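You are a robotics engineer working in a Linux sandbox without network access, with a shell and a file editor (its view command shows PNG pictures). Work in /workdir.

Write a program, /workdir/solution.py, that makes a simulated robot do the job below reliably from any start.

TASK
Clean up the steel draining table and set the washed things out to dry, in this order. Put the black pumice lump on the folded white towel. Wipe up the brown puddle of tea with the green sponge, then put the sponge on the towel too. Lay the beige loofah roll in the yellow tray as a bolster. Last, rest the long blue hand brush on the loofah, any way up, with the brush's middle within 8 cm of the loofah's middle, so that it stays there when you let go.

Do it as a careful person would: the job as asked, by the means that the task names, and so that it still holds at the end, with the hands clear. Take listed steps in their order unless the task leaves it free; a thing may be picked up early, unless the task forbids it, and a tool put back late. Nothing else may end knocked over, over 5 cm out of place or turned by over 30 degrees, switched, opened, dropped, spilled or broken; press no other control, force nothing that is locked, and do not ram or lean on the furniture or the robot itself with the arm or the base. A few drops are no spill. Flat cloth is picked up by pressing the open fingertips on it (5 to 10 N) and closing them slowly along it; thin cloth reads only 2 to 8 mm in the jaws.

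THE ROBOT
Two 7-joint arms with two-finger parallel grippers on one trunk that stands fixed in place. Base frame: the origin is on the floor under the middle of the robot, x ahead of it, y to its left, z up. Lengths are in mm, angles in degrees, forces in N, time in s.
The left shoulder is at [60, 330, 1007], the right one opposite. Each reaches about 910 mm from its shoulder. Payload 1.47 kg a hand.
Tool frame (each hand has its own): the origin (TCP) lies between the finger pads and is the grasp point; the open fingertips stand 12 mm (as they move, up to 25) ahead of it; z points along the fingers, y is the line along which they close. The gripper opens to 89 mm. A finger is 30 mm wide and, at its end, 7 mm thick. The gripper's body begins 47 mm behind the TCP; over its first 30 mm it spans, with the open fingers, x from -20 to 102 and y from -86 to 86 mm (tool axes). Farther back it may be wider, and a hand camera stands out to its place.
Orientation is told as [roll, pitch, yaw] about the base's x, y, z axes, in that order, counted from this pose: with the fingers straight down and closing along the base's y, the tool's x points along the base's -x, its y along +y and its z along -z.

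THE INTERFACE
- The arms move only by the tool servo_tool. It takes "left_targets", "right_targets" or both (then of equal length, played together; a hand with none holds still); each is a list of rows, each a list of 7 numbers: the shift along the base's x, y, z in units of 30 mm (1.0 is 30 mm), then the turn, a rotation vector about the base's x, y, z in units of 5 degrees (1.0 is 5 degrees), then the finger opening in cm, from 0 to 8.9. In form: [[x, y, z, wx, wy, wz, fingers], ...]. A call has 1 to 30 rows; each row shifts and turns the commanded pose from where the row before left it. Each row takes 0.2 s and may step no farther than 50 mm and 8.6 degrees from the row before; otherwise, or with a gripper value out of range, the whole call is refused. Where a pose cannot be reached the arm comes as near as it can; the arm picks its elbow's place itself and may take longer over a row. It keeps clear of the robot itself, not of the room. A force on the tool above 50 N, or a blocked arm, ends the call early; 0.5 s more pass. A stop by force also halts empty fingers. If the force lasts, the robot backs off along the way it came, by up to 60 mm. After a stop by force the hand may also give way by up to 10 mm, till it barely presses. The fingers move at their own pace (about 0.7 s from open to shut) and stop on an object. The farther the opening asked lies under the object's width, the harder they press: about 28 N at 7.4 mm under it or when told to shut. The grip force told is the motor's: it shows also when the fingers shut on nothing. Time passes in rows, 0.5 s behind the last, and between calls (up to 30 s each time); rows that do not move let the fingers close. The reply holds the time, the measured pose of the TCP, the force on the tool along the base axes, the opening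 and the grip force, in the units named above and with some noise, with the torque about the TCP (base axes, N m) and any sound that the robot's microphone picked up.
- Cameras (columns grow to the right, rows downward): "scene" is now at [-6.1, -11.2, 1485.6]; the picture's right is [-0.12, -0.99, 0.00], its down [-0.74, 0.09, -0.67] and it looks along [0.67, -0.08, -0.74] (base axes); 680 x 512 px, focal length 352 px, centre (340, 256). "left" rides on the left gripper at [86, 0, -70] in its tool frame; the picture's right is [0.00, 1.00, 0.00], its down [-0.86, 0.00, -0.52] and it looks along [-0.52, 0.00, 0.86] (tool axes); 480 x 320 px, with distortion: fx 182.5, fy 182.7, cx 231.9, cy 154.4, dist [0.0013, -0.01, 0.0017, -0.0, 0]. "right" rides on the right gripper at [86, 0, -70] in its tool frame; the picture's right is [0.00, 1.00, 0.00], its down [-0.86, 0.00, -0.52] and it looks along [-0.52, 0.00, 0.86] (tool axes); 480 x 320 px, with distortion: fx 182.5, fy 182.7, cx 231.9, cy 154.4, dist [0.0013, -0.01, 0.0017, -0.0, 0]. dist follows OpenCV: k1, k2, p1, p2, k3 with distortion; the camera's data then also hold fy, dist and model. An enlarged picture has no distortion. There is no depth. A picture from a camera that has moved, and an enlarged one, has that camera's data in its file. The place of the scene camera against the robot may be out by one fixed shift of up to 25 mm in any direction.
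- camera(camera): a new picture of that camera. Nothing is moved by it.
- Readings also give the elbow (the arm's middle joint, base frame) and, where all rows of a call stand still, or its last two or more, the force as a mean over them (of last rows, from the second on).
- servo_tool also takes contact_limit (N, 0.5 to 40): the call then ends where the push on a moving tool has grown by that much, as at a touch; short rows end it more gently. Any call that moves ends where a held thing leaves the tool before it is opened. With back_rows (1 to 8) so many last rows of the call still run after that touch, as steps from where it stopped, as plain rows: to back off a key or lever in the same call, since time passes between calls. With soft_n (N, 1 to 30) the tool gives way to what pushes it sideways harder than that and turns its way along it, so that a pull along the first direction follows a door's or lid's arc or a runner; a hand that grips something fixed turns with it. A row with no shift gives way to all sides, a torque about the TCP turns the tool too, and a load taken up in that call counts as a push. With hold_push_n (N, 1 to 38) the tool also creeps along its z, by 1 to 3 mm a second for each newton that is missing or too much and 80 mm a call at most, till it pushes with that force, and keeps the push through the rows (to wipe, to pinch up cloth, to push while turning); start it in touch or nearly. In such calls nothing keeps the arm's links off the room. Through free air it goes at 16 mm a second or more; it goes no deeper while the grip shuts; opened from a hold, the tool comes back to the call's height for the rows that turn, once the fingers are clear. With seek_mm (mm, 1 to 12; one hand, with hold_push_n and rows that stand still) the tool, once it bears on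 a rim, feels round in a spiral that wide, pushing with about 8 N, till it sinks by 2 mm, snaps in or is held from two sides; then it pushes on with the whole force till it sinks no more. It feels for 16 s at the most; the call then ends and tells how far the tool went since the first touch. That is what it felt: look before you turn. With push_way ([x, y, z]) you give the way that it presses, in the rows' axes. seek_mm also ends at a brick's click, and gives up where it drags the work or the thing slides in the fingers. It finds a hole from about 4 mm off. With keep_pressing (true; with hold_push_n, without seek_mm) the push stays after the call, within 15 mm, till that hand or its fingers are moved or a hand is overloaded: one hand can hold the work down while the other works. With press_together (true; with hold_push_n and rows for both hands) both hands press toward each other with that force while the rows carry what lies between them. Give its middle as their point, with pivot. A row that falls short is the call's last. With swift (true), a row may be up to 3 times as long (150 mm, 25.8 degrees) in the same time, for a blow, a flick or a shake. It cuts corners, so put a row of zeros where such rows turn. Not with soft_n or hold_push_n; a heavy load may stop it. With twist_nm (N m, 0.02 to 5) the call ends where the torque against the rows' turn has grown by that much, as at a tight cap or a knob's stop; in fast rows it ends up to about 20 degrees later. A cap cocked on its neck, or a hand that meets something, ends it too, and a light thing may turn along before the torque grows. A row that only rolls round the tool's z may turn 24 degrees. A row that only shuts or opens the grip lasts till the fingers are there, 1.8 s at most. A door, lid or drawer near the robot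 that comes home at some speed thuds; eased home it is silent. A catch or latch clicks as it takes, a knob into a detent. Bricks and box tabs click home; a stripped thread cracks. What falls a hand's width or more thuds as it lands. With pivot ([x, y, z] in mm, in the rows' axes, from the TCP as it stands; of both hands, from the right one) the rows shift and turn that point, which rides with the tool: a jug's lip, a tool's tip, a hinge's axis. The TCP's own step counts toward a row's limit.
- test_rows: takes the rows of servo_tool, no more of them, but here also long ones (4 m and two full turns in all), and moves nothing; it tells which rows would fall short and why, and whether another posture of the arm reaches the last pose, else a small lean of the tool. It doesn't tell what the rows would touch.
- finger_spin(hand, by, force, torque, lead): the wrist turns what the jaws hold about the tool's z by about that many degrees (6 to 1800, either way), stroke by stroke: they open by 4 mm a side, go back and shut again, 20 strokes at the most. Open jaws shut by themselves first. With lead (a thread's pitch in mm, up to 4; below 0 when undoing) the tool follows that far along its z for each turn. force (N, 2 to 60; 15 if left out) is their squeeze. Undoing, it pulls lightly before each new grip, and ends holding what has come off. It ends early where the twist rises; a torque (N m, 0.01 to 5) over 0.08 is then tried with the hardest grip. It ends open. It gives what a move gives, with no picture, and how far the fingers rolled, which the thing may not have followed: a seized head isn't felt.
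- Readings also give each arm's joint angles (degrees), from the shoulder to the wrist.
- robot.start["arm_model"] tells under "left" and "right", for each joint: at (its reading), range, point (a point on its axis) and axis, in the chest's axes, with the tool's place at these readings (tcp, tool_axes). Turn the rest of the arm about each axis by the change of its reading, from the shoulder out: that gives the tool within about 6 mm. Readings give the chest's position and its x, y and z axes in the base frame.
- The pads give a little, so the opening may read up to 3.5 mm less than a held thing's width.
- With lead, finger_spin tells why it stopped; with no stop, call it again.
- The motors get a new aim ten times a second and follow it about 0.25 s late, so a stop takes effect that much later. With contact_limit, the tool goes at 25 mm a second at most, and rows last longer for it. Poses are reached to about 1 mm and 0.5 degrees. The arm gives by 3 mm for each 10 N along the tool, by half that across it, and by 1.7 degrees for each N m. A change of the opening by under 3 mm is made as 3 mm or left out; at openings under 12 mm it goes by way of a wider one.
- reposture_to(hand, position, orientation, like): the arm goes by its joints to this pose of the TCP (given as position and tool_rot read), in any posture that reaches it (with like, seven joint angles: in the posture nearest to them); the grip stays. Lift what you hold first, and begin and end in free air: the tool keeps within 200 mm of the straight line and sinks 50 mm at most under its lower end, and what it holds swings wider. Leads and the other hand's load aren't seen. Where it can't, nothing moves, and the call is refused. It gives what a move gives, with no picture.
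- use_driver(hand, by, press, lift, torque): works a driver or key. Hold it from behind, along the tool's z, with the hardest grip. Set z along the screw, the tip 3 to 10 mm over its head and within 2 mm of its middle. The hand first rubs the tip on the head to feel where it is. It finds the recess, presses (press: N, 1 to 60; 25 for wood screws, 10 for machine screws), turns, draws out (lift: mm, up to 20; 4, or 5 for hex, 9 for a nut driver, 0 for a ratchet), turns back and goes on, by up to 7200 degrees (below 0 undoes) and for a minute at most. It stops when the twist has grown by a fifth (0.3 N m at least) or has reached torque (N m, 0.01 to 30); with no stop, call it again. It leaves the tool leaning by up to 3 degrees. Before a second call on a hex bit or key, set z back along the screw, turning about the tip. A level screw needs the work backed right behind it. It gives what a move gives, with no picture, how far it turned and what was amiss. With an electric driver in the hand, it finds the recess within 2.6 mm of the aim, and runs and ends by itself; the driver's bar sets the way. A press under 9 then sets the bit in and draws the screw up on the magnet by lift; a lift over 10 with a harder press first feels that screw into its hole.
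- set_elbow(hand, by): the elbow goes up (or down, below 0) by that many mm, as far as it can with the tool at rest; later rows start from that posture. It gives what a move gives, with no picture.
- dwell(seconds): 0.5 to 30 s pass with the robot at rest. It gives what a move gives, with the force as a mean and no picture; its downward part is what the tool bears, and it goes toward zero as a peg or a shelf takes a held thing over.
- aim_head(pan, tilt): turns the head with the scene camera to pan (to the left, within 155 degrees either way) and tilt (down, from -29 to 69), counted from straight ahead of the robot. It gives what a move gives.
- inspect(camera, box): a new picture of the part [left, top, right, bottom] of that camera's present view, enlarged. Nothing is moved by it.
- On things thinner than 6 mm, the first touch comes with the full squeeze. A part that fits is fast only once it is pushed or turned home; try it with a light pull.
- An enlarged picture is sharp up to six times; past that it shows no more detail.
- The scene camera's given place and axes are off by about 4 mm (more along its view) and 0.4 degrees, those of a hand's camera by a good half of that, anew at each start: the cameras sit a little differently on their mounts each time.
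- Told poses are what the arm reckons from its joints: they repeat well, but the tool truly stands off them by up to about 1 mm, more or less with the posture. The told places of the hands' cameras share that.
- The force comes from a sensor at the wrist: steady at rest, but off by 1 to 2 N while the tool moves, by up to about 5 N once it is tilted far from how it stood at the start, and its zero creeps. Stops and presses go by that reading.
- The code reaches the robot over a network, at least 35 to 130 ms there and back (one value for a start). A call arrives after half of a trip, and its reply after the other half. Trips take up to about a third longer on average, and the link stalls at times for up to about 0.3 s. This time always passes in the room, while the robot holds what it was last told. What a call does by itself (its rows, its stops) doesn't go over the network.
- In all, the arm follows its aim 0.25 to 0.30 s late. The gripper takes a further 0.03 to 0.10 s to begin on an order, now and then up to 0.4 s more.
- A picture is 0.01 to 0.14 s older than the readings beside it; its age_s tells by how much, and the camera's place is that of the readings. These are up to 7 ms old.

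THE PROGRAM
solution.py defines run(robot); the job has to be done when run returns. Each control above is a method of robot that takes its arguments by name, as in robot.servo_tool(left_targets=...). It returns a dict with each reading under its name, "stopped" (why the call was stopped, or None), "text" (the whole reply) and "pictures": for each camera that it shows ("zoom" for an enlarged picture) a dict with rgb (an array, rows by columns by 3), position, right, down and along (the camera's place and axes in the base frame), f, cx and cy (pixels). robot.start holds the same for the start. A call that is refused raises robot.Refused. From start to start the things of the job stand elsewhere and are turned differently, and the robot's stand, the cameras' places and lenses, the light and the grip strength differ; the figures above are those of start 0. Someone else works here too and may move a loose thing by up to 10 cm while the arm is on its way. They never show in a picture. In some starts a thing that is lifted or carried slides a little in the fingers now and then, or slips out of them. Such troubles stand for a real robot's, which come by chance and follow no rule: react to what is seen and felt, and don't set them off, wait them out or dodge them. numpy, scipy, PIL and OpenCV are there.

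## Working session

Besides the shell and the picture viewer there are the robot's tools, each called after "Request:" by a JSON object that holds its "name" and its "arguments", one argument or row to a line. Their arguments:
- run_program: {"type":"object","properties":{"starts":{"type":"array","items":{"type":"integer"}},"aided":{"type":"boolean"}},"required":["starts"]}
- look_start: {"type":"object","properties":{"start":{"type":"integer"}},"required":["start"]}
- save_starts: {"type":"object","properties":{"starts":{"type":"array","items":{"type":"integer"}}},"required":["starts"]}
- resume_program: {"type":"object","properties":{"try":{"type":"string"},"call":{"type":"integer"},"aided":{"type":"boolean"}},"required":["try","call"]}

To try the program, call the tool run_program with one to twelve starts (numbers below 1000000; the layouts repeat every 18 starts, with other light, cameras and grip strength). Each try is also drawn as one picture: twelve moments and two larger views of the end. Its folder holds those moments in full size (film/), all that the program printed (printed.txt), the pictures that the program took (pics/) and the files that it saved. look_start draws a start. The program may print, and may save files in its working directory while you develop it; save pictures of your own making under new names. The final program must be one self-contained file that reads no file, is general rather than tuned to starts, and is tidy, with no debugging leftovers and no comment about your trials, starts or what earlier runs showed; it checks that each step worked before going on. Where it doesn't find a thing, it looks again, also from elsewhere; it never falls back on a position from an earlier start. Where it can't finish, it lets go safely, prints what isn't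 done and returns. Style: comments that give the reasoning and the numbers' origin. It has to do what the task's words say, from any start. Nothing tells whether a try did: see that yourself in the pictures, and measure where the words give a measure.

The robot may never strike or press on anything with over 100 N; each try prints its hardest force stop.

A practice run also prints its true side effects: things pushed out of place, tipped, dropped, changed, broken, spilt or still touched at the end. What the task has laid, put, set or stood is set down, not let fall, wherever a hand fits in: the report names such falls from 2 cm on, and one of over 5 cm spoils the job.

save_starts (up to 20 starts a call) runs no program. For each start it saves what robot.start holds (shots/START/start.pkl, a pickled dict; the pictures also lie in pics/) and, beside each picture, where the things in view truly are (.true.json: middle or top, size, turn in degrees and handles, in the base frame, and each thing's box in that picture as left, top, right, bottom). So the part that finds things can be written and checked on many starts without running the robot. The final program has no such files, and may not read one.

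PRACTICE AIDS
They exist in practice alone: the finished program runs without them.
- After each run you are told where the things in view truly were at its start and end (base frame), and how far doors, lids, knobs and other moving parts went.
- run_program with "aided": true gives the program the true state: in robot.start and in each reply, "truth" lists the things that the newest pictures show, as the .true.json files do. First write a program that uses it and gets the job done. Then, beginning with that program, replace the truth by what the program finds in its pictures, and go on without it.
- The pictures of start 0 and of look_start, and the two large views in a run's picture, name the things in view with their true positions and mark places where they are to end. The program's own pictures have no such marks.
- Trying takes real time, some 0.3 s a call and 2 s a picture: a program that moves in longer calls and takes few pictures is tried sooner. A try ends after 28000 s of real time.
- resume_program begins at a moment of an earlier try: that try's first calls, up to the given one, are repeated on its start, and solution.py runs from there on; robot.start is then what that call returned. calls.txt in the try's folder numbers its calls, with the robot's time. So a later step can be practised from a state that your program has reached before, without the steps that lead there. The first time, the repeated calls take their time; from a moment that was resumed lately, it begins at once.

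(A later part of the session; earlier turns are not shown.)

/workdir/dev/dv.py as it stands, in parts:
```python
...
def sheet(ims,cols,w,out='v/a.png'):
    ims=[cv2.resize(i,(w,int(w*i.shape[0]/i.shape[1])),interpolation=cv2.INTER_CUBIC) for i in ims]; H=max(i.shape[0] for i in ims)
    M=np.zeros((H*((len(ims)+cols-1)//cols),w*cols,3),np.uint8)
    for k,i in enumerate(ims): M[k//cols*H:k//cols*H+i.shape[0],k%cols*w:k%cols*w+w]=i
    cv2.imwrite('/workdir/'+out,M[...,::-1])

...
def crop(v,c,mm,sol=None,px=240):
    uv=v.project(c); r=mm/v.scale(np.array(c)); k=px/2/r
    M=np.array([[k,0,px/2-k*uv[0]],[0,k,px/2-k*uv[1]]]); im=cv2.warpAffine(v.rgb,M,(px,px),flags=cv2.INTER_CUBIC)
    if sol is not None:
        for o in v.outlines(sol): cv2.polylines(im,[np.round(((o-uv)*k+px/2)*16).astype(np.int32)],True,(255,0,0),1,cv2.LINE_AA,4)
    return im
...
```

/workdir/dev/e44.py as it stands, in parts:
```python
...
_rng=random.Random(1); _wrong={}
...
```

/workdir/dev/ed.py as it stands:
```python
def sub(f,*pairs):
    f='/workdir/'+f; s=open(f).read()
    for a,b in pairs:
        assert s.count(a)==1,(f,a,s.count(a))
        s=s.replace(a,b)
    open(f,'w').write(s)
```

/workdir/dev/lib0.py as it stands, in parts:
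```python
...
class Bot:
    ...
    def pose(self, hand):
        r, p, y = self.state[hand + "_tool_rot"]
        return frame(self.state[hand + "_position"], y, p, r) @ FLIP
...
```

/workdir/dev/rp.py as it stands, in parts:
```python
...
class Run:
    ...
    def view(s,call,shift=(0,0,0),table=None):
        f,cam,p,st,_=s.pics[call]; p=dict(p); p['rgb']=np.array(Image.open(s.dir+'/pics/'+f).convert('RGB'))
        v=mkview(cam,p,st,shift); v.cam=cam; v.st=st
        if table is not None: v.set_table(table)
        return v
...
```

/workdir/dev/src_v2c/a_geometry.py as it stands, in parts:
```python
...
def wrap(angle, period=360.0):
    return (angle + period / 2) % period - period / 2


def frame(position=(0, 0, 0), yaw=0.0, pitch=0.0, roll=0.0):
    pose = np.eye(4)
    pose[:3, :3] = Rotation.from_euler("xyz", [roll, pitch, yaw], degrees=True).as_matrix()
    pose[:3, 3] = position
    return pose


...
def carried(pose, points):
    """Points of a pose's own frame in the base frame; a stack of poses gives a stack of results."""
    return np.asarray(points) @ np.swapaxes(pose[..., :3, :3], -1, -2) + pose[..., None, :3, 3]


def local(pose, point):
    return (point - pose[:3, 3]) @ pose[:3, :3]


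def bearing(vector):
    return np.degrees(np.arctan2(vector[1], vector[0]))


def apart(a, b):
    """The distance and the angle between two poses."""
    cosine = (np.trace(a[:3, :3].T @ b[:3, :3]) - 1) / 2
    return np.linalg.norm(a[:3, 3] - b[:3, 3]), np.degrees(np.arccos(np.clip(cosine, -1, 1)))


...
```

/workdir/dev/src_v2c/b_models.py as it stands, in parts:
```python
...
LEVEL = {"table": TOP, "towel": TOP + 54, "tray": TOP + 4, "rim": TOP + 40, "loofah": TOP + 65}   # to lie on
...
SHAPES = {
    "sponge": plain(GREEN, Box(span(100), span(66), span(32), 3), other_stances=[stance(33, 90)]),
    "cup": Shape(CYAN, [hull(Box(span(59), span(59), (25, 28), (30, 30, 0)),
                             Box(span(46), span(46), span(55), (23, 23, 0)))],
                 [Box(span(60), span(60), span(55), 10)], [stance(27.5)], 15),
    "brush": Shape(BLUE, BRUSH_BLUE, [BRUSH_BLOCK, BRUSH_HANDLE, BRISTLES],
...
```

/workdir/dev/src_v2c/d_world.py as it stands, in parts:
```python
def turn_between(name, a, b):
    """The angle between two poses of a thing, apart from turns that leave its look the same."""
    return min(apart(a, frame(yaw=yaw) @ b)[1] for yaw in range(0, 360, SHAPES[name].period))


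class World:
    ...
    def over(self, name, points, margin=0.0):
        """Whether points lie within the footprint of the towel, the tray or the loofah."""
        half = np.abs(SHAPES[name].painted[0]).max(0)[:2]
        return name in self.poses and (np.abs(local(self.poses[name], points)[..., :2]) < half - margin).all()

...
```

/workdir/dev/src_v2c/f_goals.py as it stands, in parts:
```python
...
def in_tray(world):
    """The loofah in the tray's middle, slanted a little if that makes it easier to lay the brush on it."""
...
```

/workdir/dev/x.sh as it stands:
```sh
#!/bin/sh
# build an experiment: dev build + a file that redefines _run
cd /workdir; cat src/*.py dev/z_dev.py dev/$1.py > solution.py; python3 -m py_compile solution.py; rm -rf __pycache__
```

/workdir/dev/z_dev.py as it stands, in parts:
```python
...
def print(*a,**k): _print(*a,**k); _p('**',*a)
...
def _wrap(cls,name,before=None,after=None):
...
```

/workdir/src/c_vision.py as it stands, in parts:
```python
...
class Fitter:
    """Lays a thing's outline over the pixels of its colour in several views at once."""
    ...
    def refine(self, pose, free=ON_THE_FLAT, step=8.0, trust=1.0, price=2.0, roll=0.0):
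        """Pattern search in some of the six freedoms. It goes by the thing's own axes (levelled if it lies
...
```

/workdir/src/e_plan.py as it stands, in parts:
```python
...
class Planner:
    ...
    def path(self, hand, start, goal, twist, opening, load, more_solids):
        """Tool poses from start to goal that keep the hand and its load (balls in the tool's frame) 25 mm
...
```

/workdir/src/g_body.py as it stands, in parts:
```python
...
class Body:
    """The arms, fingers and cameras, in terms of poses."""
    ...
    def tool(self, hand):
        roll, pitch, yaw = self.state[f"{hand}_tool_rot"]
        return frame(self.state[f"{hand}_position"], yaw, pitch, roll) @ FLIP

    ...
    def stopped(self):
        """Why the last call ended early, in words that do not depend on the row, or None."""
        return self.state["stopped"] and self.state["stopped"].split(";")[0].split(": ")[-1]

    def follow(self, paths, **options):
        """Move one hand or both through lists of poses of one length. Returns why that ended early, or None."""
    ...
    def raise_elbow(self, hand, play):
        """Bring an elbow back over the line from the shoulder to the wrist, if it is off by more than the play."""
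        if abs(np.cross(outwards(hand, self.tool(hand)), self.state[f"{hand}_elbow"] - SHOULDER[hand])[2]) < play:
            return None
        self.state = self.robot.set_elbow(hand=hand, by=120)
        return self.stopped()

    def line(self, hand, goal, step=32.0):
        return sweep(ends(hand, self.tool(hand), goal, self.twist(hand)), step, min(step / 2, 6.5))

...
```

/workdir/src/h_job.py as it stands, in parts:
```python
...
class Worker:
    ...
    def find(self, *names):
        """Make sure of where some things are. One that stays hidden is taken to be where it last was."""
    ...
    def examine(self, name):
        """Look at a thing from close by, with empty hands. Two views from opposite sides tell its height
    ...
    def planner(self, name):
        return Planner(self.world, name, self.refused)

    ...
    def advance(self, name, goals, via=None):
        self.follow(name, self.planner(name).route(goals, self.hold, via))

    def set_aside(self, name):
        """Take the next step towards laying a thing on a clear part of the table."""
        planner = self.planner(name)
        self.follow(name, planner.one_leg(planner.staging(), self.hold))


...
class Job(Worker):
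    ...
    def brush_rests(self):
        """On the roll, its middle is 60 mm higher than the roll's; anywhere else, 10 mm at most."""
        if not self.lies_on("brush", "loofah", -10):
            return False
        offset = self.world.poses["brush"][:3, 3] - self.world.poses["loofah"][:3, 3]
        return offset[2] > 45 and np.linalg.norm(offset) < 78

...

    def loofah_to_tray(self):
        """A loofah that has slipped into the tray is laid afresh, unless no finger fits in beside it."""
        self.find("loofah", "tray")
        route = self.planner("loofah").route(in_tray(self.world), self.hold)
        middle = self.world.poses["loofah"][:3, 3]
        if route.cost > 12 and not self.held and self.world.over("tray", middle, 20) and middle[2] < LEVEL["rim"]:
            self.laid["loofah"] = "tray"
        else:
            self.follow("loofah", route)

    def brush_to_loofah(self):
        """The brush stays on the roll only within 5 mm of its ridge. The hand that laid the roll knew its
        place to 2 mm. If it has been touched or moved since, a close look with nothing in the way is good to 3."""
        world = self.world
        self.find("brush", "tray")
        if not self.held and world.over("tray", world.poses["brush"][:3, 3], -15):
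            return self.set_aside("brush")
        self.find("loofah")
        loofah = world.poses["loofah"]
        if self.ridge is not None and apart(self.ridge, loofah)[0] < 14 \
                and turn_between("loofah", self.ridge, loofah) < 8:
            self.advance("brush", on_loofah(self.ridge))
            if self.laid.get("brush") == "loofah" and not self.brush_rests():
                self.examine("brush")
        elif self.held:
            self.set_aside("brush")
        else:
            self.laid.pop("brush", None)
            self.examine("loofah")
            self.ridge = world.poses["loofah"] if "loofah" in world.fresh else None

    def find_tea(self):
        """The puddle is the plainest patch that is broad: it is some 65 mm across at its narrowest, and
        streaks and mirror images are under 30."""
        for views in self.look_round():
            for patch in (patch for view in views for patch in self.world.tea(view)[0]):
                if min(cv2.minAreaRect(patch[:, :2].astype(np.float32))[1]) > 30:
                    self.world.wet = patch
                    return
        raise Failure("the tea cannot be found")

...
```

```bash
cd /workdir && diff -r dev/src_v2c src | head -150; awk 'length>120' src/*.py
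cat dev/e40.py > dev/e44.py; cat >> dev/e44.py <<'E'

# a faked "blocked" stop in the middle of a stage, once or twice a run
_swing=Body.swing; _follow=Body.follow; _in=[False]; _n=[0]; _at=[]
def _sw(s,paths):
    _in[0]=True
    try: return _swing(s,paths)
    finally: _in[0]=False
def _fo(s,paths,**o):
    if _in[0] and _J[0].world is not None and len(_J[0].world.wet):
        if not _at: _at.extend(_rng.sample(range(2,45),2))
        n=min(map(len,paths.values()))
        if n>4:
            _n[0]+=1
            if _n[0] in _at:
                _follow(s,{h:p[:n-1] for h,p in paths.items()})
                s.state=dict(s.state,stopped='stopped in row %d (right hand): the arm was blocked (faked); the commanded pose is now the measured one'%n)
                print('INJECTED block'); return s.stopped()
    return _follow(s,paths,**o)
Body.swing=_sw; Body.follow=_fo
E
dev/x.sh e44
```

```text
diff -r dev/src_v2c/c_vision.py src/c_vision.py
169a170,171
>             if name == "pumice" and self.tray is not None:      # against yellow, its edges are not bluish
>                 evidence = np.where(view.mask(covering("tray", self.tray)[-1:]), view.match(SOOT), evidence)
diff -r dev/src_v2c/e_plan.py src/e_plan.py
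221a222,227
> def outwards(hand, tool):
>     """The level direction from the shoulder to the wrist."""
>     way = (backed(tool, 247)[:3, 3] - SHOULDER[hand]) * (1, 1, 0)
>     return way / np.linalg.norm(way)
> 
> 
226,227c232
<         outwards = (backed(tool, 247)[:3, 3] - SHOULDER[hand]) * (1, 1, 0)
<         tool = shifted(tool, outwards / np.linalg.norm(outwards) * (np.clip(stretch, low, high) - stretch))
---
>         tool = shifted(tool, outwards(hand, tool) * (np.clip(stretch, low, high) - stretch))
diff -r dev/src_v2c/g_body.py src/g_body.py
37a38,41
>     def stopped(self):
>         """Why the last call ended early, in words that do not depend on the row, or None."""
>         return self.state["stopped"] and self.state["stopped"].split(";")[0].split(": ")[-1]
> 
39,42c43,45
<         """Move one hand or both through lists of poses. Returns why that ended early, or None."""
<         length = max(map(len, paths.values()))
<         rows = {hand: self.rows(hand, poses + poses[-1:] * (length - len(poses))) for hand, poses in paths.items()}
<         for first in range(0, length - 1, 30):
---
>         """Move one hand or both through lists of poses of one length. Returns why that ended early, or None."""
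>         rows = {hand: self.rows(hand, poses) for hand, poses in paths.items()}
>         for first in range(0, max(map(len, rows.values())), 30):
45,46c48,49
<             if self.state["stopped"]:
<                 return self.state["stopped"]
---
>             if self.stopped():
>                 return self.stopped()
50,58c53,72
<         """Follow long paths with the elbows up. An arm lets its elbow drift sideways as the hand leans
<         over, and the drying rack hangs only 240 mm beside the right shoulder, at the elbow's height."""
<         leaning = max(np.linalg.norm(coordinates(poses[-1])[3:6] - coordinates(poses[0])[3:6])
<                       for poses in paths.values())
<         length = max(map(len, paths.values())) - 1
<         stride = int(np.ceil(length / max(np.ceil(leaning / 30), 1)))
<         for first in range(0, length, stride):
<             stopped = self.follow({hand: poses[min(first, len(poses) - 1):first + stride + 1]
<                                    for hand, poses in paths.items()})
---
>         """Follow long paths in stages of 20 degrees, with the elbows kept up. An elbow drifts sideways by
>         some 3 mm for each degree that the hand leans over or the wrist goes round the shoulder, and the
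>         drying rack hangs only 240 mm beside the right shoulder, at the elbow's height."""
>         length = max(map(len, paths.values()))
>         paths = {hand: poses + poses[-1:] * (length - len(poses)) for hand, poses in paths.items()}
>         angles = np.hstack([[(*coordinates(pose)[3:5], bearing(outwards(hand, pose))) for pose in poses]
>                             for hand, poses in paths.items()])
>         first = 0
>         for last in range(1, length):
>             if last < length - 1 and np.abs(wrap(angles[last + 1] - angles[first])).max() < 20:
>                 continue
>             stage = {hand: poses[first:last + 1] for hand, poses in paths.items()}
>             stopped, first = self.follow(stage), last
>             if stopped and "blocked" in stopped:      # do not stay leaning on whatever that is
>                 for hand, poses in stage.items():
>                     reached = np.argmin([sum(apart(self.tool(hand), pose)) for pose in poses])
>                     self.follow({hand: self.line(hand, poses[reached]) + poses[reached::-1]})
>                     self.raise_elbow(hand, 0)
>             for hand in paths:
>                 stopped = stopped or self.raise_elbow(hand, 60)
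61,66d74
<             for hand in paths:
<                 across = np.cross(backed(self.tool(hand), 247)[:3, 3] - SHOULDER[hand], UP)
<                 if abs((self.state[f"{hand}_elbow"] - SHOULDER[hand]) @ across) > 75 * np.linalg.norm(across):
<                     self.state = self.robot.set_elbow(hand=hand, by=120)
<                     if self.state["stopped"]:
<                         return self.state["stopped"]
68a77,83
>     def raise_elbow(self, hand, play):
>         """Bring an elbow back over the line from the shoulder to the wrist, if it is off by more than the play."""
>         if abs(np.cross(outwards(hand, self.tool(hand)), self.state[f"{hand}_elbow"] - SHOULDER[hand])[2]) < play:
>             return None
>         self.state = self.robot.set_elbow(hand=hand, by=120)
>         return self.stopped()
> 
90c105
<         return self.state["stopped"]
---
>         return self.stopped()
diff -r dev/src_v2c/h_job.py src/h_job.py
174c174
<             self.held = self.hold = self.ridge = None
---
>             self.held = self.hold = None
176c176,179
<             self.world.exact.clear()      # it may have knocked the others
---
>             # It may have knocked the others: the brush reaches 190 mm from the hand, the tray 125 from the roll.
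>             self.world.exact.clear()
>             if self.ridge is not None and np.linalg.norm((self.ridge - self.body.tool(hand))[:2, 3]) < 330:
>                 self.ridge = None
496c499,500
<         """Make moves until one reports the end, with a fresh look after every mishap."""
---
>         """Make moves until one reports the end, with a fresh look after every mishap. An arm that keeps
>         running into something is not sent there again."""
504c508
<                 if mishaps.count(str(mishap)) > 10:
---
>                 if mishaps.count(str(mishap)) > (2 if "blocked" in str(mishap) else 10):
```

Request:
{"name": "run_program", "arguments": {
  "starts": [109,110,111,112],
  "aided": true
}}

```text
start 109: the program ran to its end; ended at 516 s after 279 calls; force stops 0; side effects: none; picture: runs/052_start109/film.png
truly, at the start (base frame, mm): pumice lump middle [438.0, 420.0, 874.0], turned -66.0 degrees; folded hand towel middle [570.0, -200.0, 887.0], turned 180.0 degrees; sponge middle [500.0, -20.0, 876.0]; loofah middle [638.0, 357.0, 891.0], turned 65.0 degrees; pocket finds tray inside top [689.0, 123.0, 864.0], turned -96.0 degrees; hand brush middle [852.0, -143.0, 899.0], turned -116.0 degrees; dosing cup middle [516.0, 350.0, 888.0], turned 180.0 degrees; pocket finds tray middle [689.0, 123.0, 880.0], turned -96.0 degrees
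truly, at the end (base frame, mm): pumice lump middle [517.0, -200.0, 929.0], turned 126.0 degrees; folded hand towel middle [565.0, -201.0, 887.0], turned 180.0 degrees; sponge middle [609.0, -210.0, 931.0]; loofah middle [710.0, 124.0, 895.0], turned -109.0 degrees; pocket finds tray inside top [689.0, 123.0, 864.0], turned -95.0 degrees; hand brush middle [721.0, 149.0, 954.0], turned -110.0 degrees; dosing cup middle [516.0, 350.0, 888.0], turned 180.0 degrees
truly, parts that move: sensor soap dispenser power button slides from 0 (shut) to 3 (open) mm: -0 at the start, -0 to -0 on the way, -0 at the end; sensor soap dispenser pump rod slides from 0 (shut) to 13 (open) mm: -0 at the start, -0 to -0 on the way, -0 at the end; cold tap turns from 0 (shut) to 85 (open) degrees: -0 at the start, -0 to -0 on the way, -0 at the end; fuse box cover turns from 0 (shut) to 110 (open) degrees: 0 at the start, 0 to 0 on the way, 0 at the end
inject {'sponge': 1, 'brush': 2} ['sponge', 'loofah']
INJECTED wrong belief of sponge by 83
INJECTED slip of sponge at [501. -17. 910.]
Trying again: the held thing left the tool.
Trying again: the sponge slipped out of the right hand.
INJECTED wrong belief of loofah by 63
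INJECTED slip of brush at [ 735. -181. 1016.]
Trying again: the brush slipped out of the right hand.
Trying again: the brush slipped out of the right hand.
All done.
cpu 87 s, sim 516 s, 279 calls

start 110: the program ran to its end; ended at 384 s after 216 calls; force stops 0; side effects: none; picture: runs/052_start110/film.png
truly, at the start (base frame, mm): pumice lump middle [560.0, 173.0, 874.0], turned 102.0 degrees; folded hand towel middle [741.0, -306.0, 887.0], turned -21.0 degrees; sponge middle [500.0, -120.0, 876.0]; loofah middle [685.0, 183.0, 891.0], turned 175.0 degrees; pocket finds tray inside top [713.0, 18.0, 864.0], turned -5.0 degrees; hand brush middle [788.0, -129.0, 899.0], turned 1.0 degrees; dosing cup middle [563.0, 250.0, 888.0], turned 180.0 degrees
truly, at the end (base frame, mm): pumice lump middle [710.0, -286.0, 934.0], turned -175.0 degrees; folded hand towel middle [741.0, -306.0, 887.0], turned -21.0 degrees; sponge middle [802.0, -323.0, 931.0]; loofah middle [715.0, 19.0, 895.0], turned 165.0 degrees; hand brush middle [695.0, 23.0, 954.0], turned -14.0 degrees; dosing cup middle [563.0, 250.0, 888.0], turned 180.0 degrees
truly, parts that move: sensor soap dispenser power button slides from 0 (shut) to 3 (open) mm: -0 at the start, -0 to -0 on the way, -0 at the end; sensor soap dispenser pump rod slides from 0 (shut) to 13 (open) mm: -0 at the start, -0 to -0 on the way, -0 at the end; cold tap turns from 0 (shut) to 85 (open) degrees: -0 at the start, -0 to -0 on the way, -0 at the end; tap spout turns from 0 (shut) to 60 (open) degrees: 0 at the start, 0 to 0 on the way, 0 at the end
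inject {'loofah': 2, 'pumice': 2} ['towel', 'pumice']
INJECTED wrong belief of pumice by 60
INJECTED block
Trying again: the arm was blocked (faked).
INJECTED block
Trying again: the arm was blocked (faked).
INJECTED wrong belief of towel by 60
INJECTED slip of pumice at [ 602.   10. 1004.]
Trying again: the pumice slipped out of the right hand.
INJECTED slip of loofah at [699.  95. 964.]
Trying again: the loofah slipped out of the left hand.
All done.
cpu 50 s, sim 384 s, 216 calls

start 111: the program ran to its end; ended at 451 s after 250 calls; force stops 0; side effects: loofah was let fall 5 cm into its place; picture: runs/052_start111/film.png
truly, at the start (base frame, mm): pumice lump middle [479.0, 217.0, 874.0], turned -128.0 degrees; folded hand towel middle [789.0, -249.0, 887.0], turned -109.0 degrees; sponge middle [500.0, -70.0, 876.0]; loofah middle [683.0, 186.0, 891.0], turned -1.0 degrees; pocket finds tray inside top [663.0, 52.0, 864.0], turned 5.0 degrees; hand brush middle [824.0, -70.0, 899.0], turned 180.0 degrees; dosing cup middle [559.0, 300.0, 888.0], turned 180.0 degrees; pocket finds tray middle [663.0, 52.0, 880.0], turned 5.0 degrees
truly, at the end (base frame, mm): pumice lump middle [782.0, -295.0, 929.0], turned 177.0 degrees; folded hand towel middle [789.0, -249.0, 887.0], turned -109.0 degrees; sponge middle [810.0, -201.0, 931.0]; loofah middle [671.0, 54.0, 894.0], turned 4.0 degrees; hand brush middle [707.0, 54.0, 952.0], turned -175.0 degrees; dosing cup middle [559.0, 300.0, 888.0], turned 180.0 degrees
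truly, parts that move: sensor soap dispenser power button slides from 0 (shut) to 3 (open) mm: -0 at the start, -0 to -0 on the way, -0 at the end; sensor soap dispenser pump rod slides from 0 (shut) to 13 (open) mm: -0 at the start, -0 to -0 on the way, -0 at the end
inject {'loofah': 3, 'sponge': 1} ['pumice', 'sponge']
INJECTED wrong belief of pumice by 51
INJECTED wrong belief of sponge by 74
INJECTED block
Trying again: the arm was blocked (faked).
INJECTED slip of sponge at [498. -74. 918.]
Trying again: the sponge slipped out of the right hand.
INJECTED slip of loofah at [661.  55. 948.]
Trying again: the loofah slipped out of the left hand.
All done.
cpu 57 s, sim 451 s, 250 calls

start 112: the program ran to its end; ended at 352 s after 198 calls; force stops 0; side effects: none; picture: runs/052_start112/film.png
truly, at the start (base frame, mm): pumice lump middle [558.0, 207.0, 874.0], turned 62.0 degrees; folded hand towel middle [643.0, -240.0, 887.0], turned 7.0 degrees; sponge middle [550.0, -70.0, 876.0]; loofah middle [720.0, 241.0, 891.0], turned 81.0 degrees; pocket finds tray inside top [747.0, 50.0, 864.0], turned -4.0 degrees; hand brush middle [804.0, -82.0, 899.0], turned 8.0 degrees; dosing cup middle [599.0, 300.0, 888.0], turned 180.0 degrees
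truly, at the end (base frame, mm): pumice lump middle [684.0, -229.0, 929.0], turned 15.0 degrees; folded hand towel middle [643.0, -240.0, 887.0], turned 7.0 degrees; sponge middle [591.0, -243.0, 931.0]; loofah middle [749.0, 52.0, 895.0], turned -4.0 degrees; hand brush middle [723.0, 54.0, 954.0], turned -5.0 degrees; dosing cup middle [599.0, 300.0, 888.0], turned 180.0 degrees
truly, parts that move: sensor soap dispenser pump rod slides from 0 (shut) to 13 (open) mm: -0 at the start, -0 to -0 on the way, -0 at the end; sensor soap dispenser power button slides from 0 (shut) to 3 (open) mm: -0 at the start, -0 to -0 on the way, -0 at the end
inject {'loofah': 1, 'pumice': 1} ['brush', 'loofah']
INJECTED slip of pumice at [554. 205. 931.]
Trying again: the pumice slipped out of the right hand.
INJECTED block
Trying again: the arm was blocked (faked).
INJECTED wrong belief of loofah by 53
INJECTED slip of loofah at [718. 235. 941.]
Trying again: the loofah slipped out of the left hand.
INJECTED wrong belief of brush by 82
All done.
cpu 54 s, sim 352 s, 198 calls
```

```bash
cd /workdir && sed -n '/INJECTED wrong belief of loofah/,$p' runs/052_start109/trace.txt | cut -c1-200; echo ------; sed -n '/route loofah/,$p' runs/052_start111/trace.txt | cut -c1-200 | head -24
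```

```text
[ 99 160.6] ** INJECTED wrong belief of loofah by 63
[ 99 160.6] route loofah 2.1 L[x-6 w61 lean32 st491 tw67 b88] tray L[x-6 w61 lean32 st561 tw-78 b94] (689,124,894)
[108 174.2]   see 2 spo cup bru tra soa dis? tow(-1,-5,0|-6) loo pum
[108 174.2] route loofah 1.6 L[x-2 w61 lean12 st498 tw66 b99] tray L[x-2 w61 lean12 st584 tw-72 b99] (689,124,894)
[111 180.1]   see 2 spo cup bru tra soa dis? tow(-1,-5,0|-6) loo pum
[112 182.9]   fingers left 89 -> 88.9, 0.0 N (630,331,995)
[115 189.7]   fingers left 52 -> 60.8, 28.1 N (637,353,898)
[116 191.8] route loofah 1.3 L[x-2 w61 lean12 st497 tw66 b99] tray L[x-2 w61 lean12 st584 tw-72 b99] (689,124,894)
[121 202.4]   see 2 spo cup bru tra soa dis? tow(-1,-5,0|-6) loo#(-0,-3,3|0) pum
[124 209.8]   touch gap 2.4
[125 211.8]   fingers left 81 -> 80.3, 0.1 N (689,127,904)
[128 214.4]   see 2 spo cup bru tra soa dis tow(-1,-5,0|-6) loo->[689, 127, 895] pum
[128 214.4] route brush 11.9 R[x99 w36 lean42 st614 tw68 b82] meet(687,-43,1105)-164 R[x99 w36 lean90 st373 tw-15 b62] L[x51 w36 lean90 st450 tw16 b44]
[135 231.1]   see 2 spo cup bru tra soa dis tow(-1,-5,0|-6) loo pum
[136 234.3]   fingers right 70 -> 69.9, 0.0 N (782,-293,994)
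[139 240.6]   fingers right 26 -> 35.9, 25.4 N (809,-231,918)
[140 242.8] route brush 5.4 R[x99 w36 lean42 st610 tw68 b82] meet(687,-43,1105)-164 R[x99 w36 lean90 st373 tw-15 b62] L[x51 w36 lean90 st450 tw16 b44]
[142 248.7] ** INJECTED slip of brush at [ 735. -181. 1016.]
[143 249.9]   fingers right 46 -> 45.5, 0.0 N (735,-181,1016)
[144 252.5] ** Trying again: the brush slipped out of the right hand.
[146 252.5]   see 2 spo cup bru->[796, -102, 878] tra soa->[851, 114, 878] dis tow(4,-4,0|-6)->[565, -201, 887] loo pum(8,2,-1|0)
[146 252.5]   EXAMINE loofah
[156 270.4]   see 3 spo(6,0,-1|1) cup bru tra soa dis tow(4,-4,0|-6) loo(-5,-1,-0|-0) pum(8,2,-1|0)
[156 270.4] route brush 10.7 R[x52 w63 lean22 st596 tw44 b84] meet(545,196,1025)-75 R[x52 w63 lean62 st436 tw71 b45] L[x20 w36 lean37 st560 tw-46 b126]
[162 285.8]   see 2 spo(6,0,-1|1) cup bru tra soa dis tow(4,-4,0|-6) loo(-5,-1,-0|-0) pum(8,2,-1|0)
[163 288.8]   fingers right 89 -> 88.4, 0.0 N (745,-177,984)
[166 296.1]   fingers right 53 -> 61.1, 27.9 N (773,-146,890)
[167 298.3] route brush 5.9 R[x52 w63 lean22 st601 tw44 b84] meet(545,196,1025)-75 R[x52 w63 lean62 st436 tw71 b45] L[x20 w36 lean37 st560 tw-46 b126]
[172 311.6]   see 1 spo?(6,0,-1|1) cup bru#(1,2,1|-0) tra? soa? dis tow?(4,-4,0|-6) loo?(-5,-1,-0|-0) pum?(8,2,-1|0)
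[175 318.1]   fingers left 26 -> 35.9, 27.8 N (554,179,1031)
[176 319.2]   fingers right 89 -> 88.9, 0.1 N (552,145,1038)
[182 333.1] route brush 1.1 L[x20 w36 lean37 st561 tw-46 b126] loofah L[x20 w36 lean17 st586 tw-73 b102] (683,154,954)
[182 333.1]   ridge along 0.8 lateral -5.4 yaw -0.1
[186 337.8]   see 2 spo(6,0,-1|1) cup bru#(0,1,3|-0) tra soa dis tow(4,-4,0|-6) loo(-5,-1,-0|-0) pum(8,2,-1|0)
[189 345.5]   touch gap 1.8
[190 349.3]   fingers left 76 -> 75.9, 0.5 N (684,135,958)
[193 351.8]   see 2 spo(6,0,-1|1) cup bru-- tra? soa dis tow(4,-4,0|-6) loo->[710, 124, 895] pum(8,2,-1|0)
[196 360.5]   see 1 spo(6,0,-1|1) cup bru-- tra soa dis tow(4,-4,0|-6) loo? pum(8,2,-1|0)
[201 366.9]   see 2 spo(6,0,-1|1) cup bru(-3,-6,0|-0) tra soa dis tow(4,-4,0|-6) loo pum
[201 366.9]   EXAMINE brush
[208 378.7]   see 3 spo(6,0,-1|1) cup bru tra soa dis tow(4,-4,0|-6) loo pum(7,3,-1|0)
[211 386.0]   see 2 spo(6,0,-1|1) cup bru tra? soa dis tow(4,-4,0|-6) loo pum(7,3,-1|0)
[212 389.6]   fingers left 45 -> 45.2, 0.1 N (650,173,1030)
[215 395.6]   fingers left 26 -> 35.9, 25.8 N (648,142,936)
[219 401.3]   see 2 spo(6,0,-1|1) cup bru#(-0,-1,-0|0) tra soa dis? tow(4,-4,0|-6) loo pum(7,3,-1|0)
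[222 407.9]   touch gap 6.7
[223 412.0]   fingers left 76 -> 75.7, 0.0 N (516,116,903)
[226 414.6]   see 2 spo(6,0,-1|1) cup bru->[517, 117, 890] tra soa dis? tow(4,-4,0|-6) loo(-7,1,-0|-3) pum(7,3,-1|0)
[226 414.6]   EXAMINE loofah
[237 435.8]   see 3 spo(6,0,-1|1) cup bru tra soa dis tow(4,-4,0|-6) loo pum(7,3,-1|0)
[237 435.8] route brush 3.9 R[x73 w36 lean25 st465 tw58 b89] loofah R[x73 w36 lean27 st616 tw41 b84] (721,151,954)
[241 444.6]   see 2 spo(6,0,-1|1) cup bru tra soa dis tow(4,-4,0|-6) loo pum(7,3,-1|0)
[242 447.8]   fingers right 70 -> 69.9, 0.2 N (516,1,983)
[245 453.9]   fingers right 26 -> 35.9, 26.4 N (517,44,893)
[246 456.1]   STOP stopped in row 8 (right hand): the held thing left the tool; the commanded pose is now the measured one
[247 457.2]   fingers right 46 -> 46.3, 0.0 N (518,44,943)
[248 459.8] ** Trying again: the brush slipped out of the right hand.
[250 459.8]   see 2 spo(6,0,-1|1) cup bru tra soa dis tow(4,-4,0|-6) loo pum(7,3,-1|0)
[250 459.8]   EXAMINE loofah
[256 469.6]   see 3 spo(6,0,-1|1) cup bru tra soa dis tow(4,-4,0|-6) loo pum(7,3,-1|0)
[256 469.6] route brush 4.1 R[x73 w36 lean25 st470 tw59 b89] loofah R[x73 w36 lean27 st618 tw42 b84] (722,152,954)
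[260 478.3]   see 2 spo(6,0,-1|1) cup bru tra soa dis tow(4,-4,0|-6) loo(-4,-5,-0|-3) pum(7,3,-1|0)
[261 481.5]   fingers right 70 -> 69.9, 0.1 N (520,4,984)
[264 487.6]   fingers right 26 -> 35.9, 26.2 N (517,46,893)
[265 489.8] route brush 3.1 R[x73 w36 lean25 st470 tw58 b89] loofah R[x73 w36 lean27 st618 tw42 b84] (722,152,954)
[265 489.8]   ridge along -1.9 lateral 1.7 yaw -1.9
[268 493.3]   see 2 spo(6,0,-1|1) cup bru#(1,2,0|0) tra soa dis tow(4,-4,0|-6) loo(-4,-5,-0|-3) pum(7,3,-1|0)
[271 500.4]   touch gap -0.7
[272 504.6]   fingers right 76 -> 75.7, 0.1 N (697,83,953)
[275 507.1]   see 2 spo(6,0,-1|1) cup bru->[721, 149, 954] tra soa dis tow(4,-4,0|-6) loo(-4,-5,-0|-2) pum(7,3,-1|0)
[279 515.6]   see 1 spo(6,0,-1|1) cup bru tra soa? dis tow(4,-4,0|-6) loo(-4,-5,-0|-2) pum(7,3,-1|0)
[279 515.6] ** All done.
[279 515.6] ** cpu 87 s, sim 516 s, 279 calls
------
[133 245.8] route loofah 1.3 L[x2 w61 lean12 st525 tw11 b91] tray L[x2 w61 lean12 st556 tw32 b92] (663,56,894)
[139 258.7]   see 2 spo cup(4,6,-0|0) bru tra soa dis?(6,2,0|0) tow?(7,1,0|2) loo pum
[140 262.0]   fingers left 79 -> 78.7, 0.1 N (661,190,995)
[143 268.9]   fingers left 52 -> 61.2, 27.6 N (681,189,898)
[144 271.1] route loofah 0.2 L[x2 w61 lean12 st525 tw12 b91] tray L[x2 w61 lean12 st555 tw30 b92] (662,55,894)
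[147 273.4]   see 2 spo cup(4,6,-0|0) bru tra soa? dis?(6,2,0|0) tow?(7,1,0|2) loo#(-0,-1,0|1) pum
[149 278.2] ** INJECTED slip of loofah at [661.  55. 948.]
[150 279.4]   fingers left 71 -> 70.8, 0.2 N (661,55,944)
[151 282.1] ** Trying again: the loofah slipped out of the left hand.
[153 282.1]   see 2 spo cup bru tra soa dis?(6,2,0|0) tow?(7,1,0|2) loo->[655, 82, 895] pum
[153 282.1] route loofah 9.4 R[x-4 w61 lean37 st526 tw-22 b69] tray R[x-4 w61 lean22 st567 tw-31 b83] (662,53,894)
[161 296.6]   see 2 spo? cup bru? tra soa? dis(6,2,0|0) tow?(7,1,0|2) loo pum?
[162 300.0]   fingers right 70 -> 69.6, 0.0 N (622,23,988)
[165 306.2]   fingers right 52 -> 61.9, 24.8 N (648,76,908)
[166 308.4] route loofah 1.4 R[x-4 w61 lean37 st524 tw-22 b69] tray R[x-4 w61 lean22 st569 tw-32 b83] (664,51,894)
[170 311.5]   see 2 spo? cup bru? tra soa? dis(6,2,0|0) tow?(7,1,0|2) loo#(-6,-1,1|1) pum?
[173 319.3]   touch gap 1.1
[174 321.6]   fingers right 81 -> 80.4, 0.0 N (660,50,910)
[177 324.2]   see 2 spo? cup bru? tra soa? dis(6,2,0|0) tow?(7,1,0|2) loo->[670, 54, 894] pum?
[185 337.3]   see 1 spo cup(5,5,-0|0) bru tra soa dis(6,2,0|0) tow?(7,1,0|2) loo pum
[185 337.3] route brush 7.1 R[x75 w36 lean32 st557 tw-28 b73] meet(612,-16,1065)-166 R[x75 w36 lean90 st347 tw-9 b67] L[x28 w36 lean90 st384 tw10 b47]
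[190 346.4]   see 2 spo cup(5,5,-0|0) bru tra soa dis(6,2,0|0) tow?(7,1,0|2) loo pum
[191 349.8]   fingers right 54 -> 53.5, 0.0 N (694,-68,1004)
[194 356.7]   fingers right 26 -> 36.0, 27.1 N (748,-69,919)
```

View /workdir/runs/052_start109/film.png

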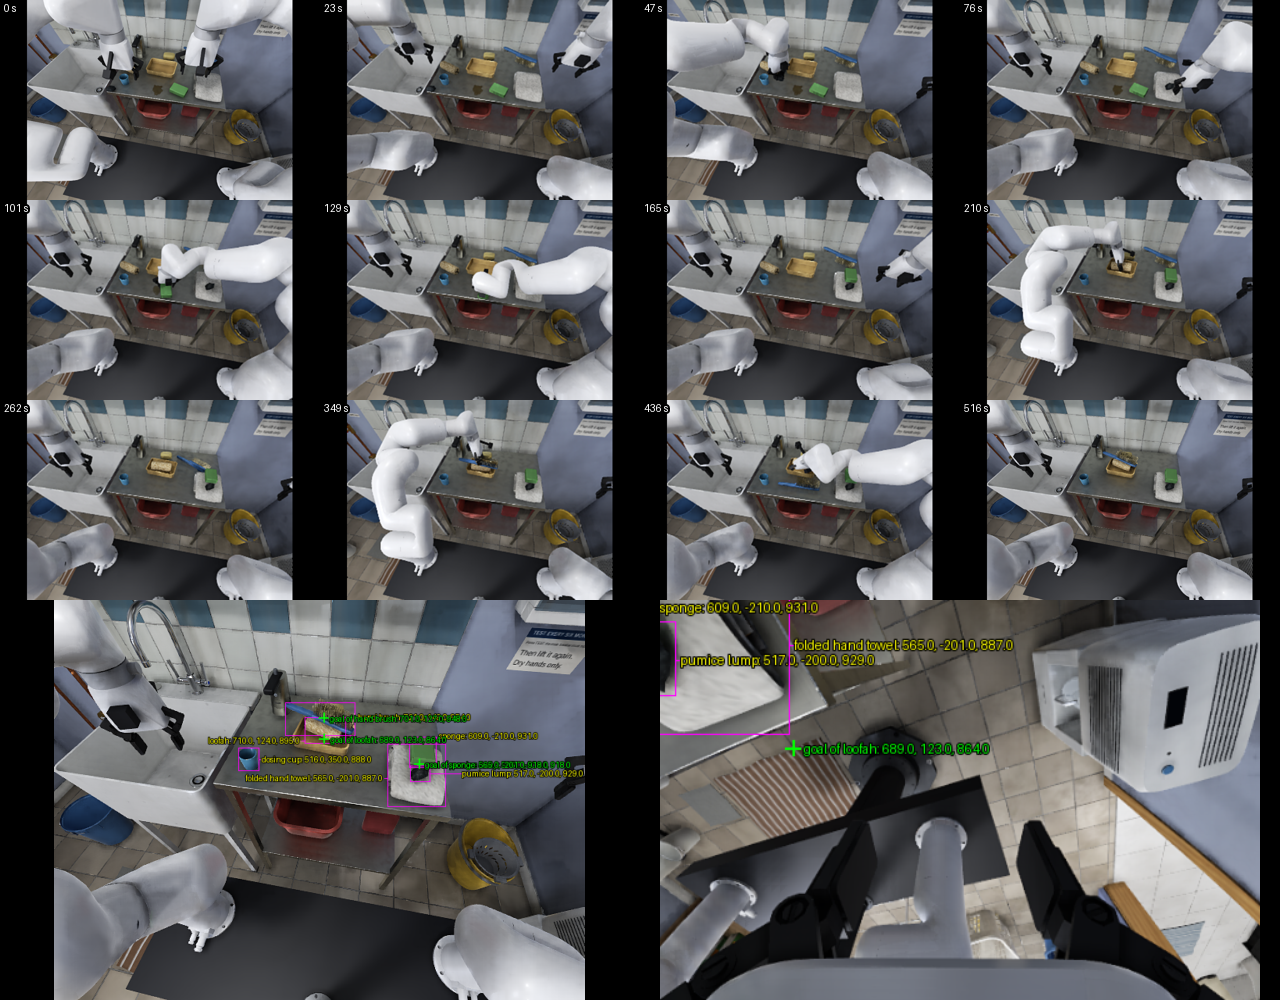

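```bash
cd /workdir && cat > dev/t43.py <<'E'
exec(open('/workdir/dev/rp.py').read())
ims=[]
for d in sorted(glob.glob('/workdir/runs/0[345]*/rec.pkl')):
    n=d.split('/')[-2]
    try: r=Run(n)
    except Exception as e: continue
    for L in r.exams:
        T=L['truth'].get('loofah')
        if L['exam']!='loofah' or not T or 'loofah' not in L['after']: continue
        Q=frame(T[0],T[1]); P=L['after']['loofah']
        V=[r.view(c,L['shift'],L['table']) for c in L['calls']]
        one=[local(Q,Fitter('loofah',[v],L['after']).refine(Q).pose[:3,3])[1].round(1) for v in V]
        print(n,L['call'],'err',local(Q,P[:3,3]).round(1),'yaw %.1f'%wrap(bearing(P[:3,0])-T[1],180),'single',[float(x) for x in one],'cams',[local(Q,v.position).round().astype(int).tolist() for v in V[1:]],'intray',local(L['after']['tray'],Q[:3,3])[:2].round())
        if n=='052_start109' and len(ims)<6:
            for v in V: ims.append(crop(v,T[0],130,[carried(P,SHAPES['loofah'].painted[0])],400))
sheet(ims,3,400)
E
python3 dev/t43.py 2>&1 | cut -c1-220; grep -h "ridge along" runs/04[2-9]*/trace.txt runs/05*/trace.txt | awk '{print $(NF-2)}' | sort -n | tr '\n' ' '
```

```text
044_start75 171 err [ 1.1  1.5 -0.5] yaw -0.1 single [2.2, 1.5, -0.0] cams [[4, 103, 229], [6, -98, 228]] intray [1. 1.]
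044_start75 269 err [ 1.   0.5 -0.5] yaw 1.0 single [2.6, 0.5, -0.0] cams [[16, 97, 229], [14, -100, 229]] intray [ 9. -3.]
044_start88 167 err [-1.2 -2.6 -0.5] yaw 0.4 single [-0.5, -2.0, -3.0] cams [[-6, 99, 230], [0, -102, 230]] intray [-11.   1.]
046_start104 127 err [-1.9 -1.2 -0.5] yaw -0.5 single [-7.5, 6.0, -2.0] cams [[-13, -99, 229], [-12, 101, 229]] intray [12.  1.]
046_start107 123 err [-2.6 -0.5 -0.5] yaw 0.0 single [-12.6, -0.0, 4.2] cams [[-11, 89, 229], [15, -108, 227]] intray [10.  6.]
046_start107 182 err [-0.4 -0.4 -0.5] yaw -0.3 single [-4.5, -0.0, -0.0] cams [[-5, 97, 229], [-6, -103, 229]] intray [-7. -0.]
050_start107 124 err [-3.4  1.5 -0.5] yaw 1.1 single [-9.9, 2.0, 2.0] cams [[-11, 100, 229], [-8, -98, 228]] intray [ 5. -1.]
050_start107 160 err [-3.5  1.7 -0.5] yaw 1.4 single [-9.9, 2.0, 0.5] cams [[-3, 88, 229], [5, -113, 228]] intray [ 5. -1.]
050_start107 180 err [-2.7  1.6 -0.5] yaw 1.4 single [-10.0, 2.0, 2.1] cams [[-9, 104, 229], [-7, -96, 228]] intray [ 5. -1.]
050_start109 132 err [-0.  -5.1 -0.5] yaw 0.1 single [8.5, -12.0, -6.0] cams [[-4, 103, 227], [4, -97, 229]] intray [-1. -2.]
050_start109 458 err [ 2.3 -6.2 -0.5] yaw -1.4 single [7.5, -5.9, -6.1] cams [[5, 96, 229], [6, -106, 228]] intray [ -1. -32.]
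050_start109 589 err [ 0.9 -5.8 -0.5] yaw -0.7 single [0.0, -7.5, -6.0] cams [[12, 95, 229], [12, -108, 229]] intray [ -4. -37.]
050_start113 145 err [ 2.5 -2.2 -0.5] yaw 0.2 single [-4.0, -1.0, -2.5] cams [[-8, 97, 229], [0, -104, 228]] intray [ 1. -0.]
050_start114 119 err [-1.9 -0.9 -0.5] yaw 0.0 single [8.0, -10.2, -1.0] cams [[-36, 72, 222], [-34, -128, 221]] intray [9. 2.]
050_start114 148 err [-0.8 -1.9 -0.5] yaw 0.0 single [7.5, -8.0, -1.5] cams [[-1, 106, 229], [3, -92, 228]] intray [9. 2.]
050_start117 179 err [-3.8 -0.5 -0.5] yaw 0.8 single [2.0, 0.0, -1.0] cams [[-3, -100, 229], [-3, 101, 229]] intray [-20. -10.]
052_start109 156 err [ 0.8 -5.4 -0.5] yaw -0.1 single [6.0, -15.2, -6.0] cams [[7, 104, 230], [1, -95, 228]] intray [-0.  2.]
052_start109 237 err [-1.4  0.7 -0.5] yaw -2.3 single [4.0, -4.0, 1.4] cams [[53, 62, 222], [43, -137, 222]] intray [ -1. -19.]
052_start109 256 err [-1.9  1.7 -0.5] yaw -1.9 single [3.7, -5.9, 0.9] cams [[49, 68, 221], [41, -131, 223]] intray [ -1. -19.]
-6.2 -6.2 -5.8 -5.8 -5.4 -5.1 -4.0 -2.8 -2.8 -2.6 -2.2 -1.9 -1.9 -1.4 -1.4 -1.2 -1.0 -0.7 -0.5 -0.5 -0.4 -0.4 -0.4 -0.3 -0.1 -0.1 -0.1 0.0 0.2 0.3 0.4 0.5 0.5 0.7 0.8 0.9 1.0 1.5 1.6 1.6 1.6 1.7 1.7 
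```

View /workdir/v/a.png

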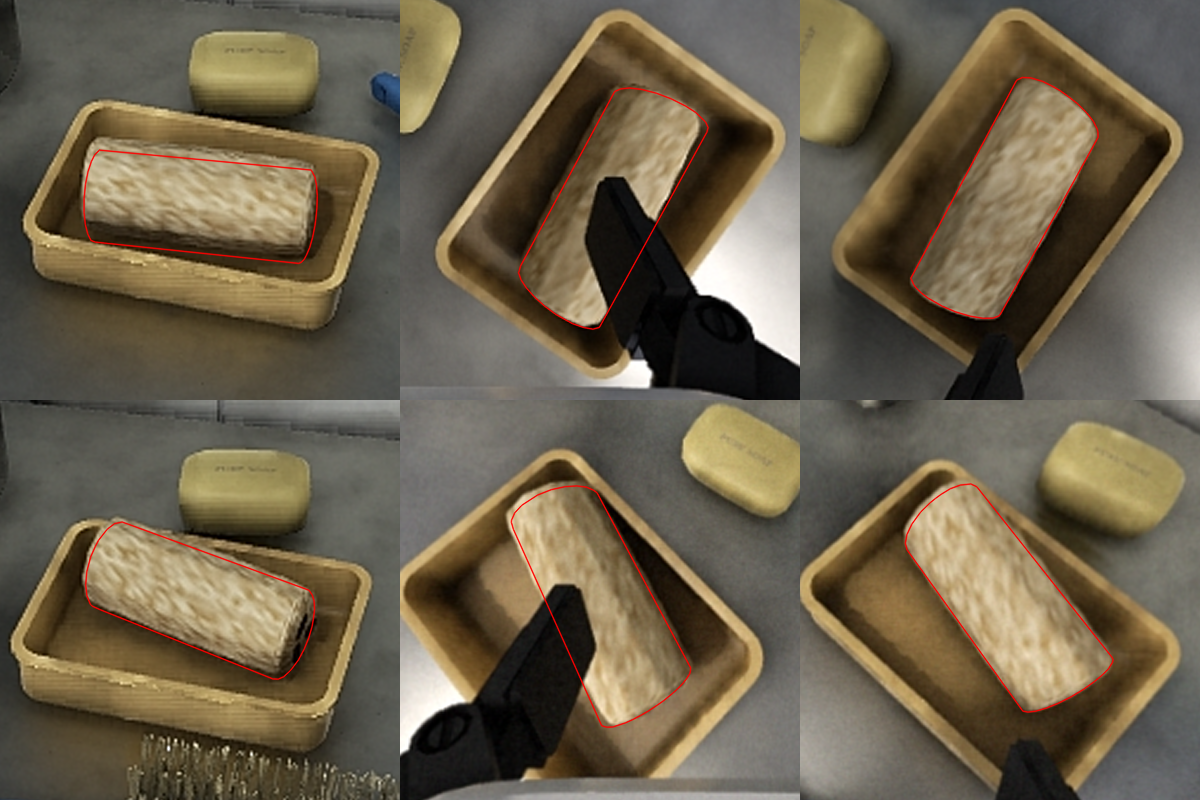

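```bash
cd /workdir && python3 - <<'E'
import sys; sys.path.insert(0,'/workdir/dev')
s=open('src/h_job.py').read()
a=s.index('    def loofah_to_tray(self):'); b=s.index('    def find_tea(self):')
s=s[:a]+'''    def loofah_to_tray(self):
        """A loofah that has slipped into the tray or shifted there is laid afresh. If no finger fits in
        beside it, it stays, and a close look has to do for its place."""
        self.find("loofah", "tray")
        route = self.planner("loofah").route(in_tray(self.world), self.hold)
        middle = self.world.poses["loofah"][:3, 3]
        if route.cost > 12 and not self.held and self.world.over("tray", middle, 20) and middle[2] < LEVEL["rim"]:
            self.examine("loofah")
            self.laid["loofah"], self.ridge = "tray", self.world.poses.get("loofah")
        else:
            self.follow("loofah", route)

    def ridge_known(self):
        """Whether the loofah still lies as it was laid, as far as the cameras can tell."""
        loofah = self.world.poses.get("loofah")
        return self.ridge is not None and loofah is not None and apart(self.ridge, loofah)[0] < 14 \\
            and turn_between("loofah", self.ridge, loofah) < 8

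    def brush_to_loofah(self):
        """The brush stays on the roll only within 5 mm of its ridge. The hand that laid the roll knew its
        place to 2 mm; a camera may be 6 mm out even from close by, as the shaded side melts into the tray."""
        self.find("brush", "tray")
        if not self.held and self.world.over("tray", self.world.poses["brush"][:3, 3], -15):
            return self.set_aside("brush")
        self.find("loofah")
        if self.ridge_known():
            self.advance("brush", on_loofah(self.ridge))
            if self.laid.get("brush") == "loofah" and not self.brush_rests():
                self.examine("brush")
        elif self.held:
            self.set_aside("brush")
        else:
            self.laid.pop("brush", None)
            self.examine("loofah")
            if not self.ridge_known():
                del self.laid["loofah"]

'''+s[b:]
open('src/h_job.py','w').write(s)
from ed import sub
sub('src/g_body.py',('''            stopped, first = self.follow(stage), last
            if stopped and "blocked" in stopped:      # do not stay leaning on whatever that is
                for hand, poses in stage.items():
                    reached = np.argmin([sum(apart(self.tool(hand), pose)) for pose in poses])
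                    self.follow({hand: self.line(hand, poses[reached]) + poses[reached::-1]})
                    self.raise_elbow(hand, 0)
            for hand in paths:
                stopped = stopped or self.raise_elbow(hand, 60)
            if stopped:
                return stopped
        return None
''','''            stopped = self.follow(stage)
            for hand, poses in stage.items():
                if stopped and "blocked" in stopped:
                    self.back_off(hand, poses)
                stopped = stopped or self.raise_elbow(hand, 60)
            if stopped:
                return stopped
            first = last
        return None

    def back_off(self, hand, poses):
        """Go back along the way on which an arm was blocked, so that it does not stay leaning on anything."""
        reached = np.argmin([sum(apart(self.tool(hand), pose)) for pose in poses])
        self.follow({hand: self.line(hand, poses[reached]) + poses[reached::-1]})
        self.raise_elbow(hand, 0)
'''))
E
awk 'length>120' src/*.py
cat > dev/e45.py <<'E'

# the brush is dropped once beside the tray or set down 8 mm off the ridge, to exercise laying the loofah afresh
_run0=_run; _once=[True]; _ol=on_loofah
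def on_loofah(loofah): return _ol(loofah@frame((0,8,0)) if _once[0] and _J[0].held=='brush' else loofah)
_J=[None]
_wrap(Job,'__init__',after=lambda s,r,robot:_J.__setitem__(0,s))
def _lg(s,r):
    if s.laid.get('brush')=='loofah' and _once[0]: _once[0]=False; print('INJECTED brush 8 mm off the ridge')
_wrap(Worker,'let_go',after=_lg)
E
dev/x.sh e45
```

```text
(no output)
```

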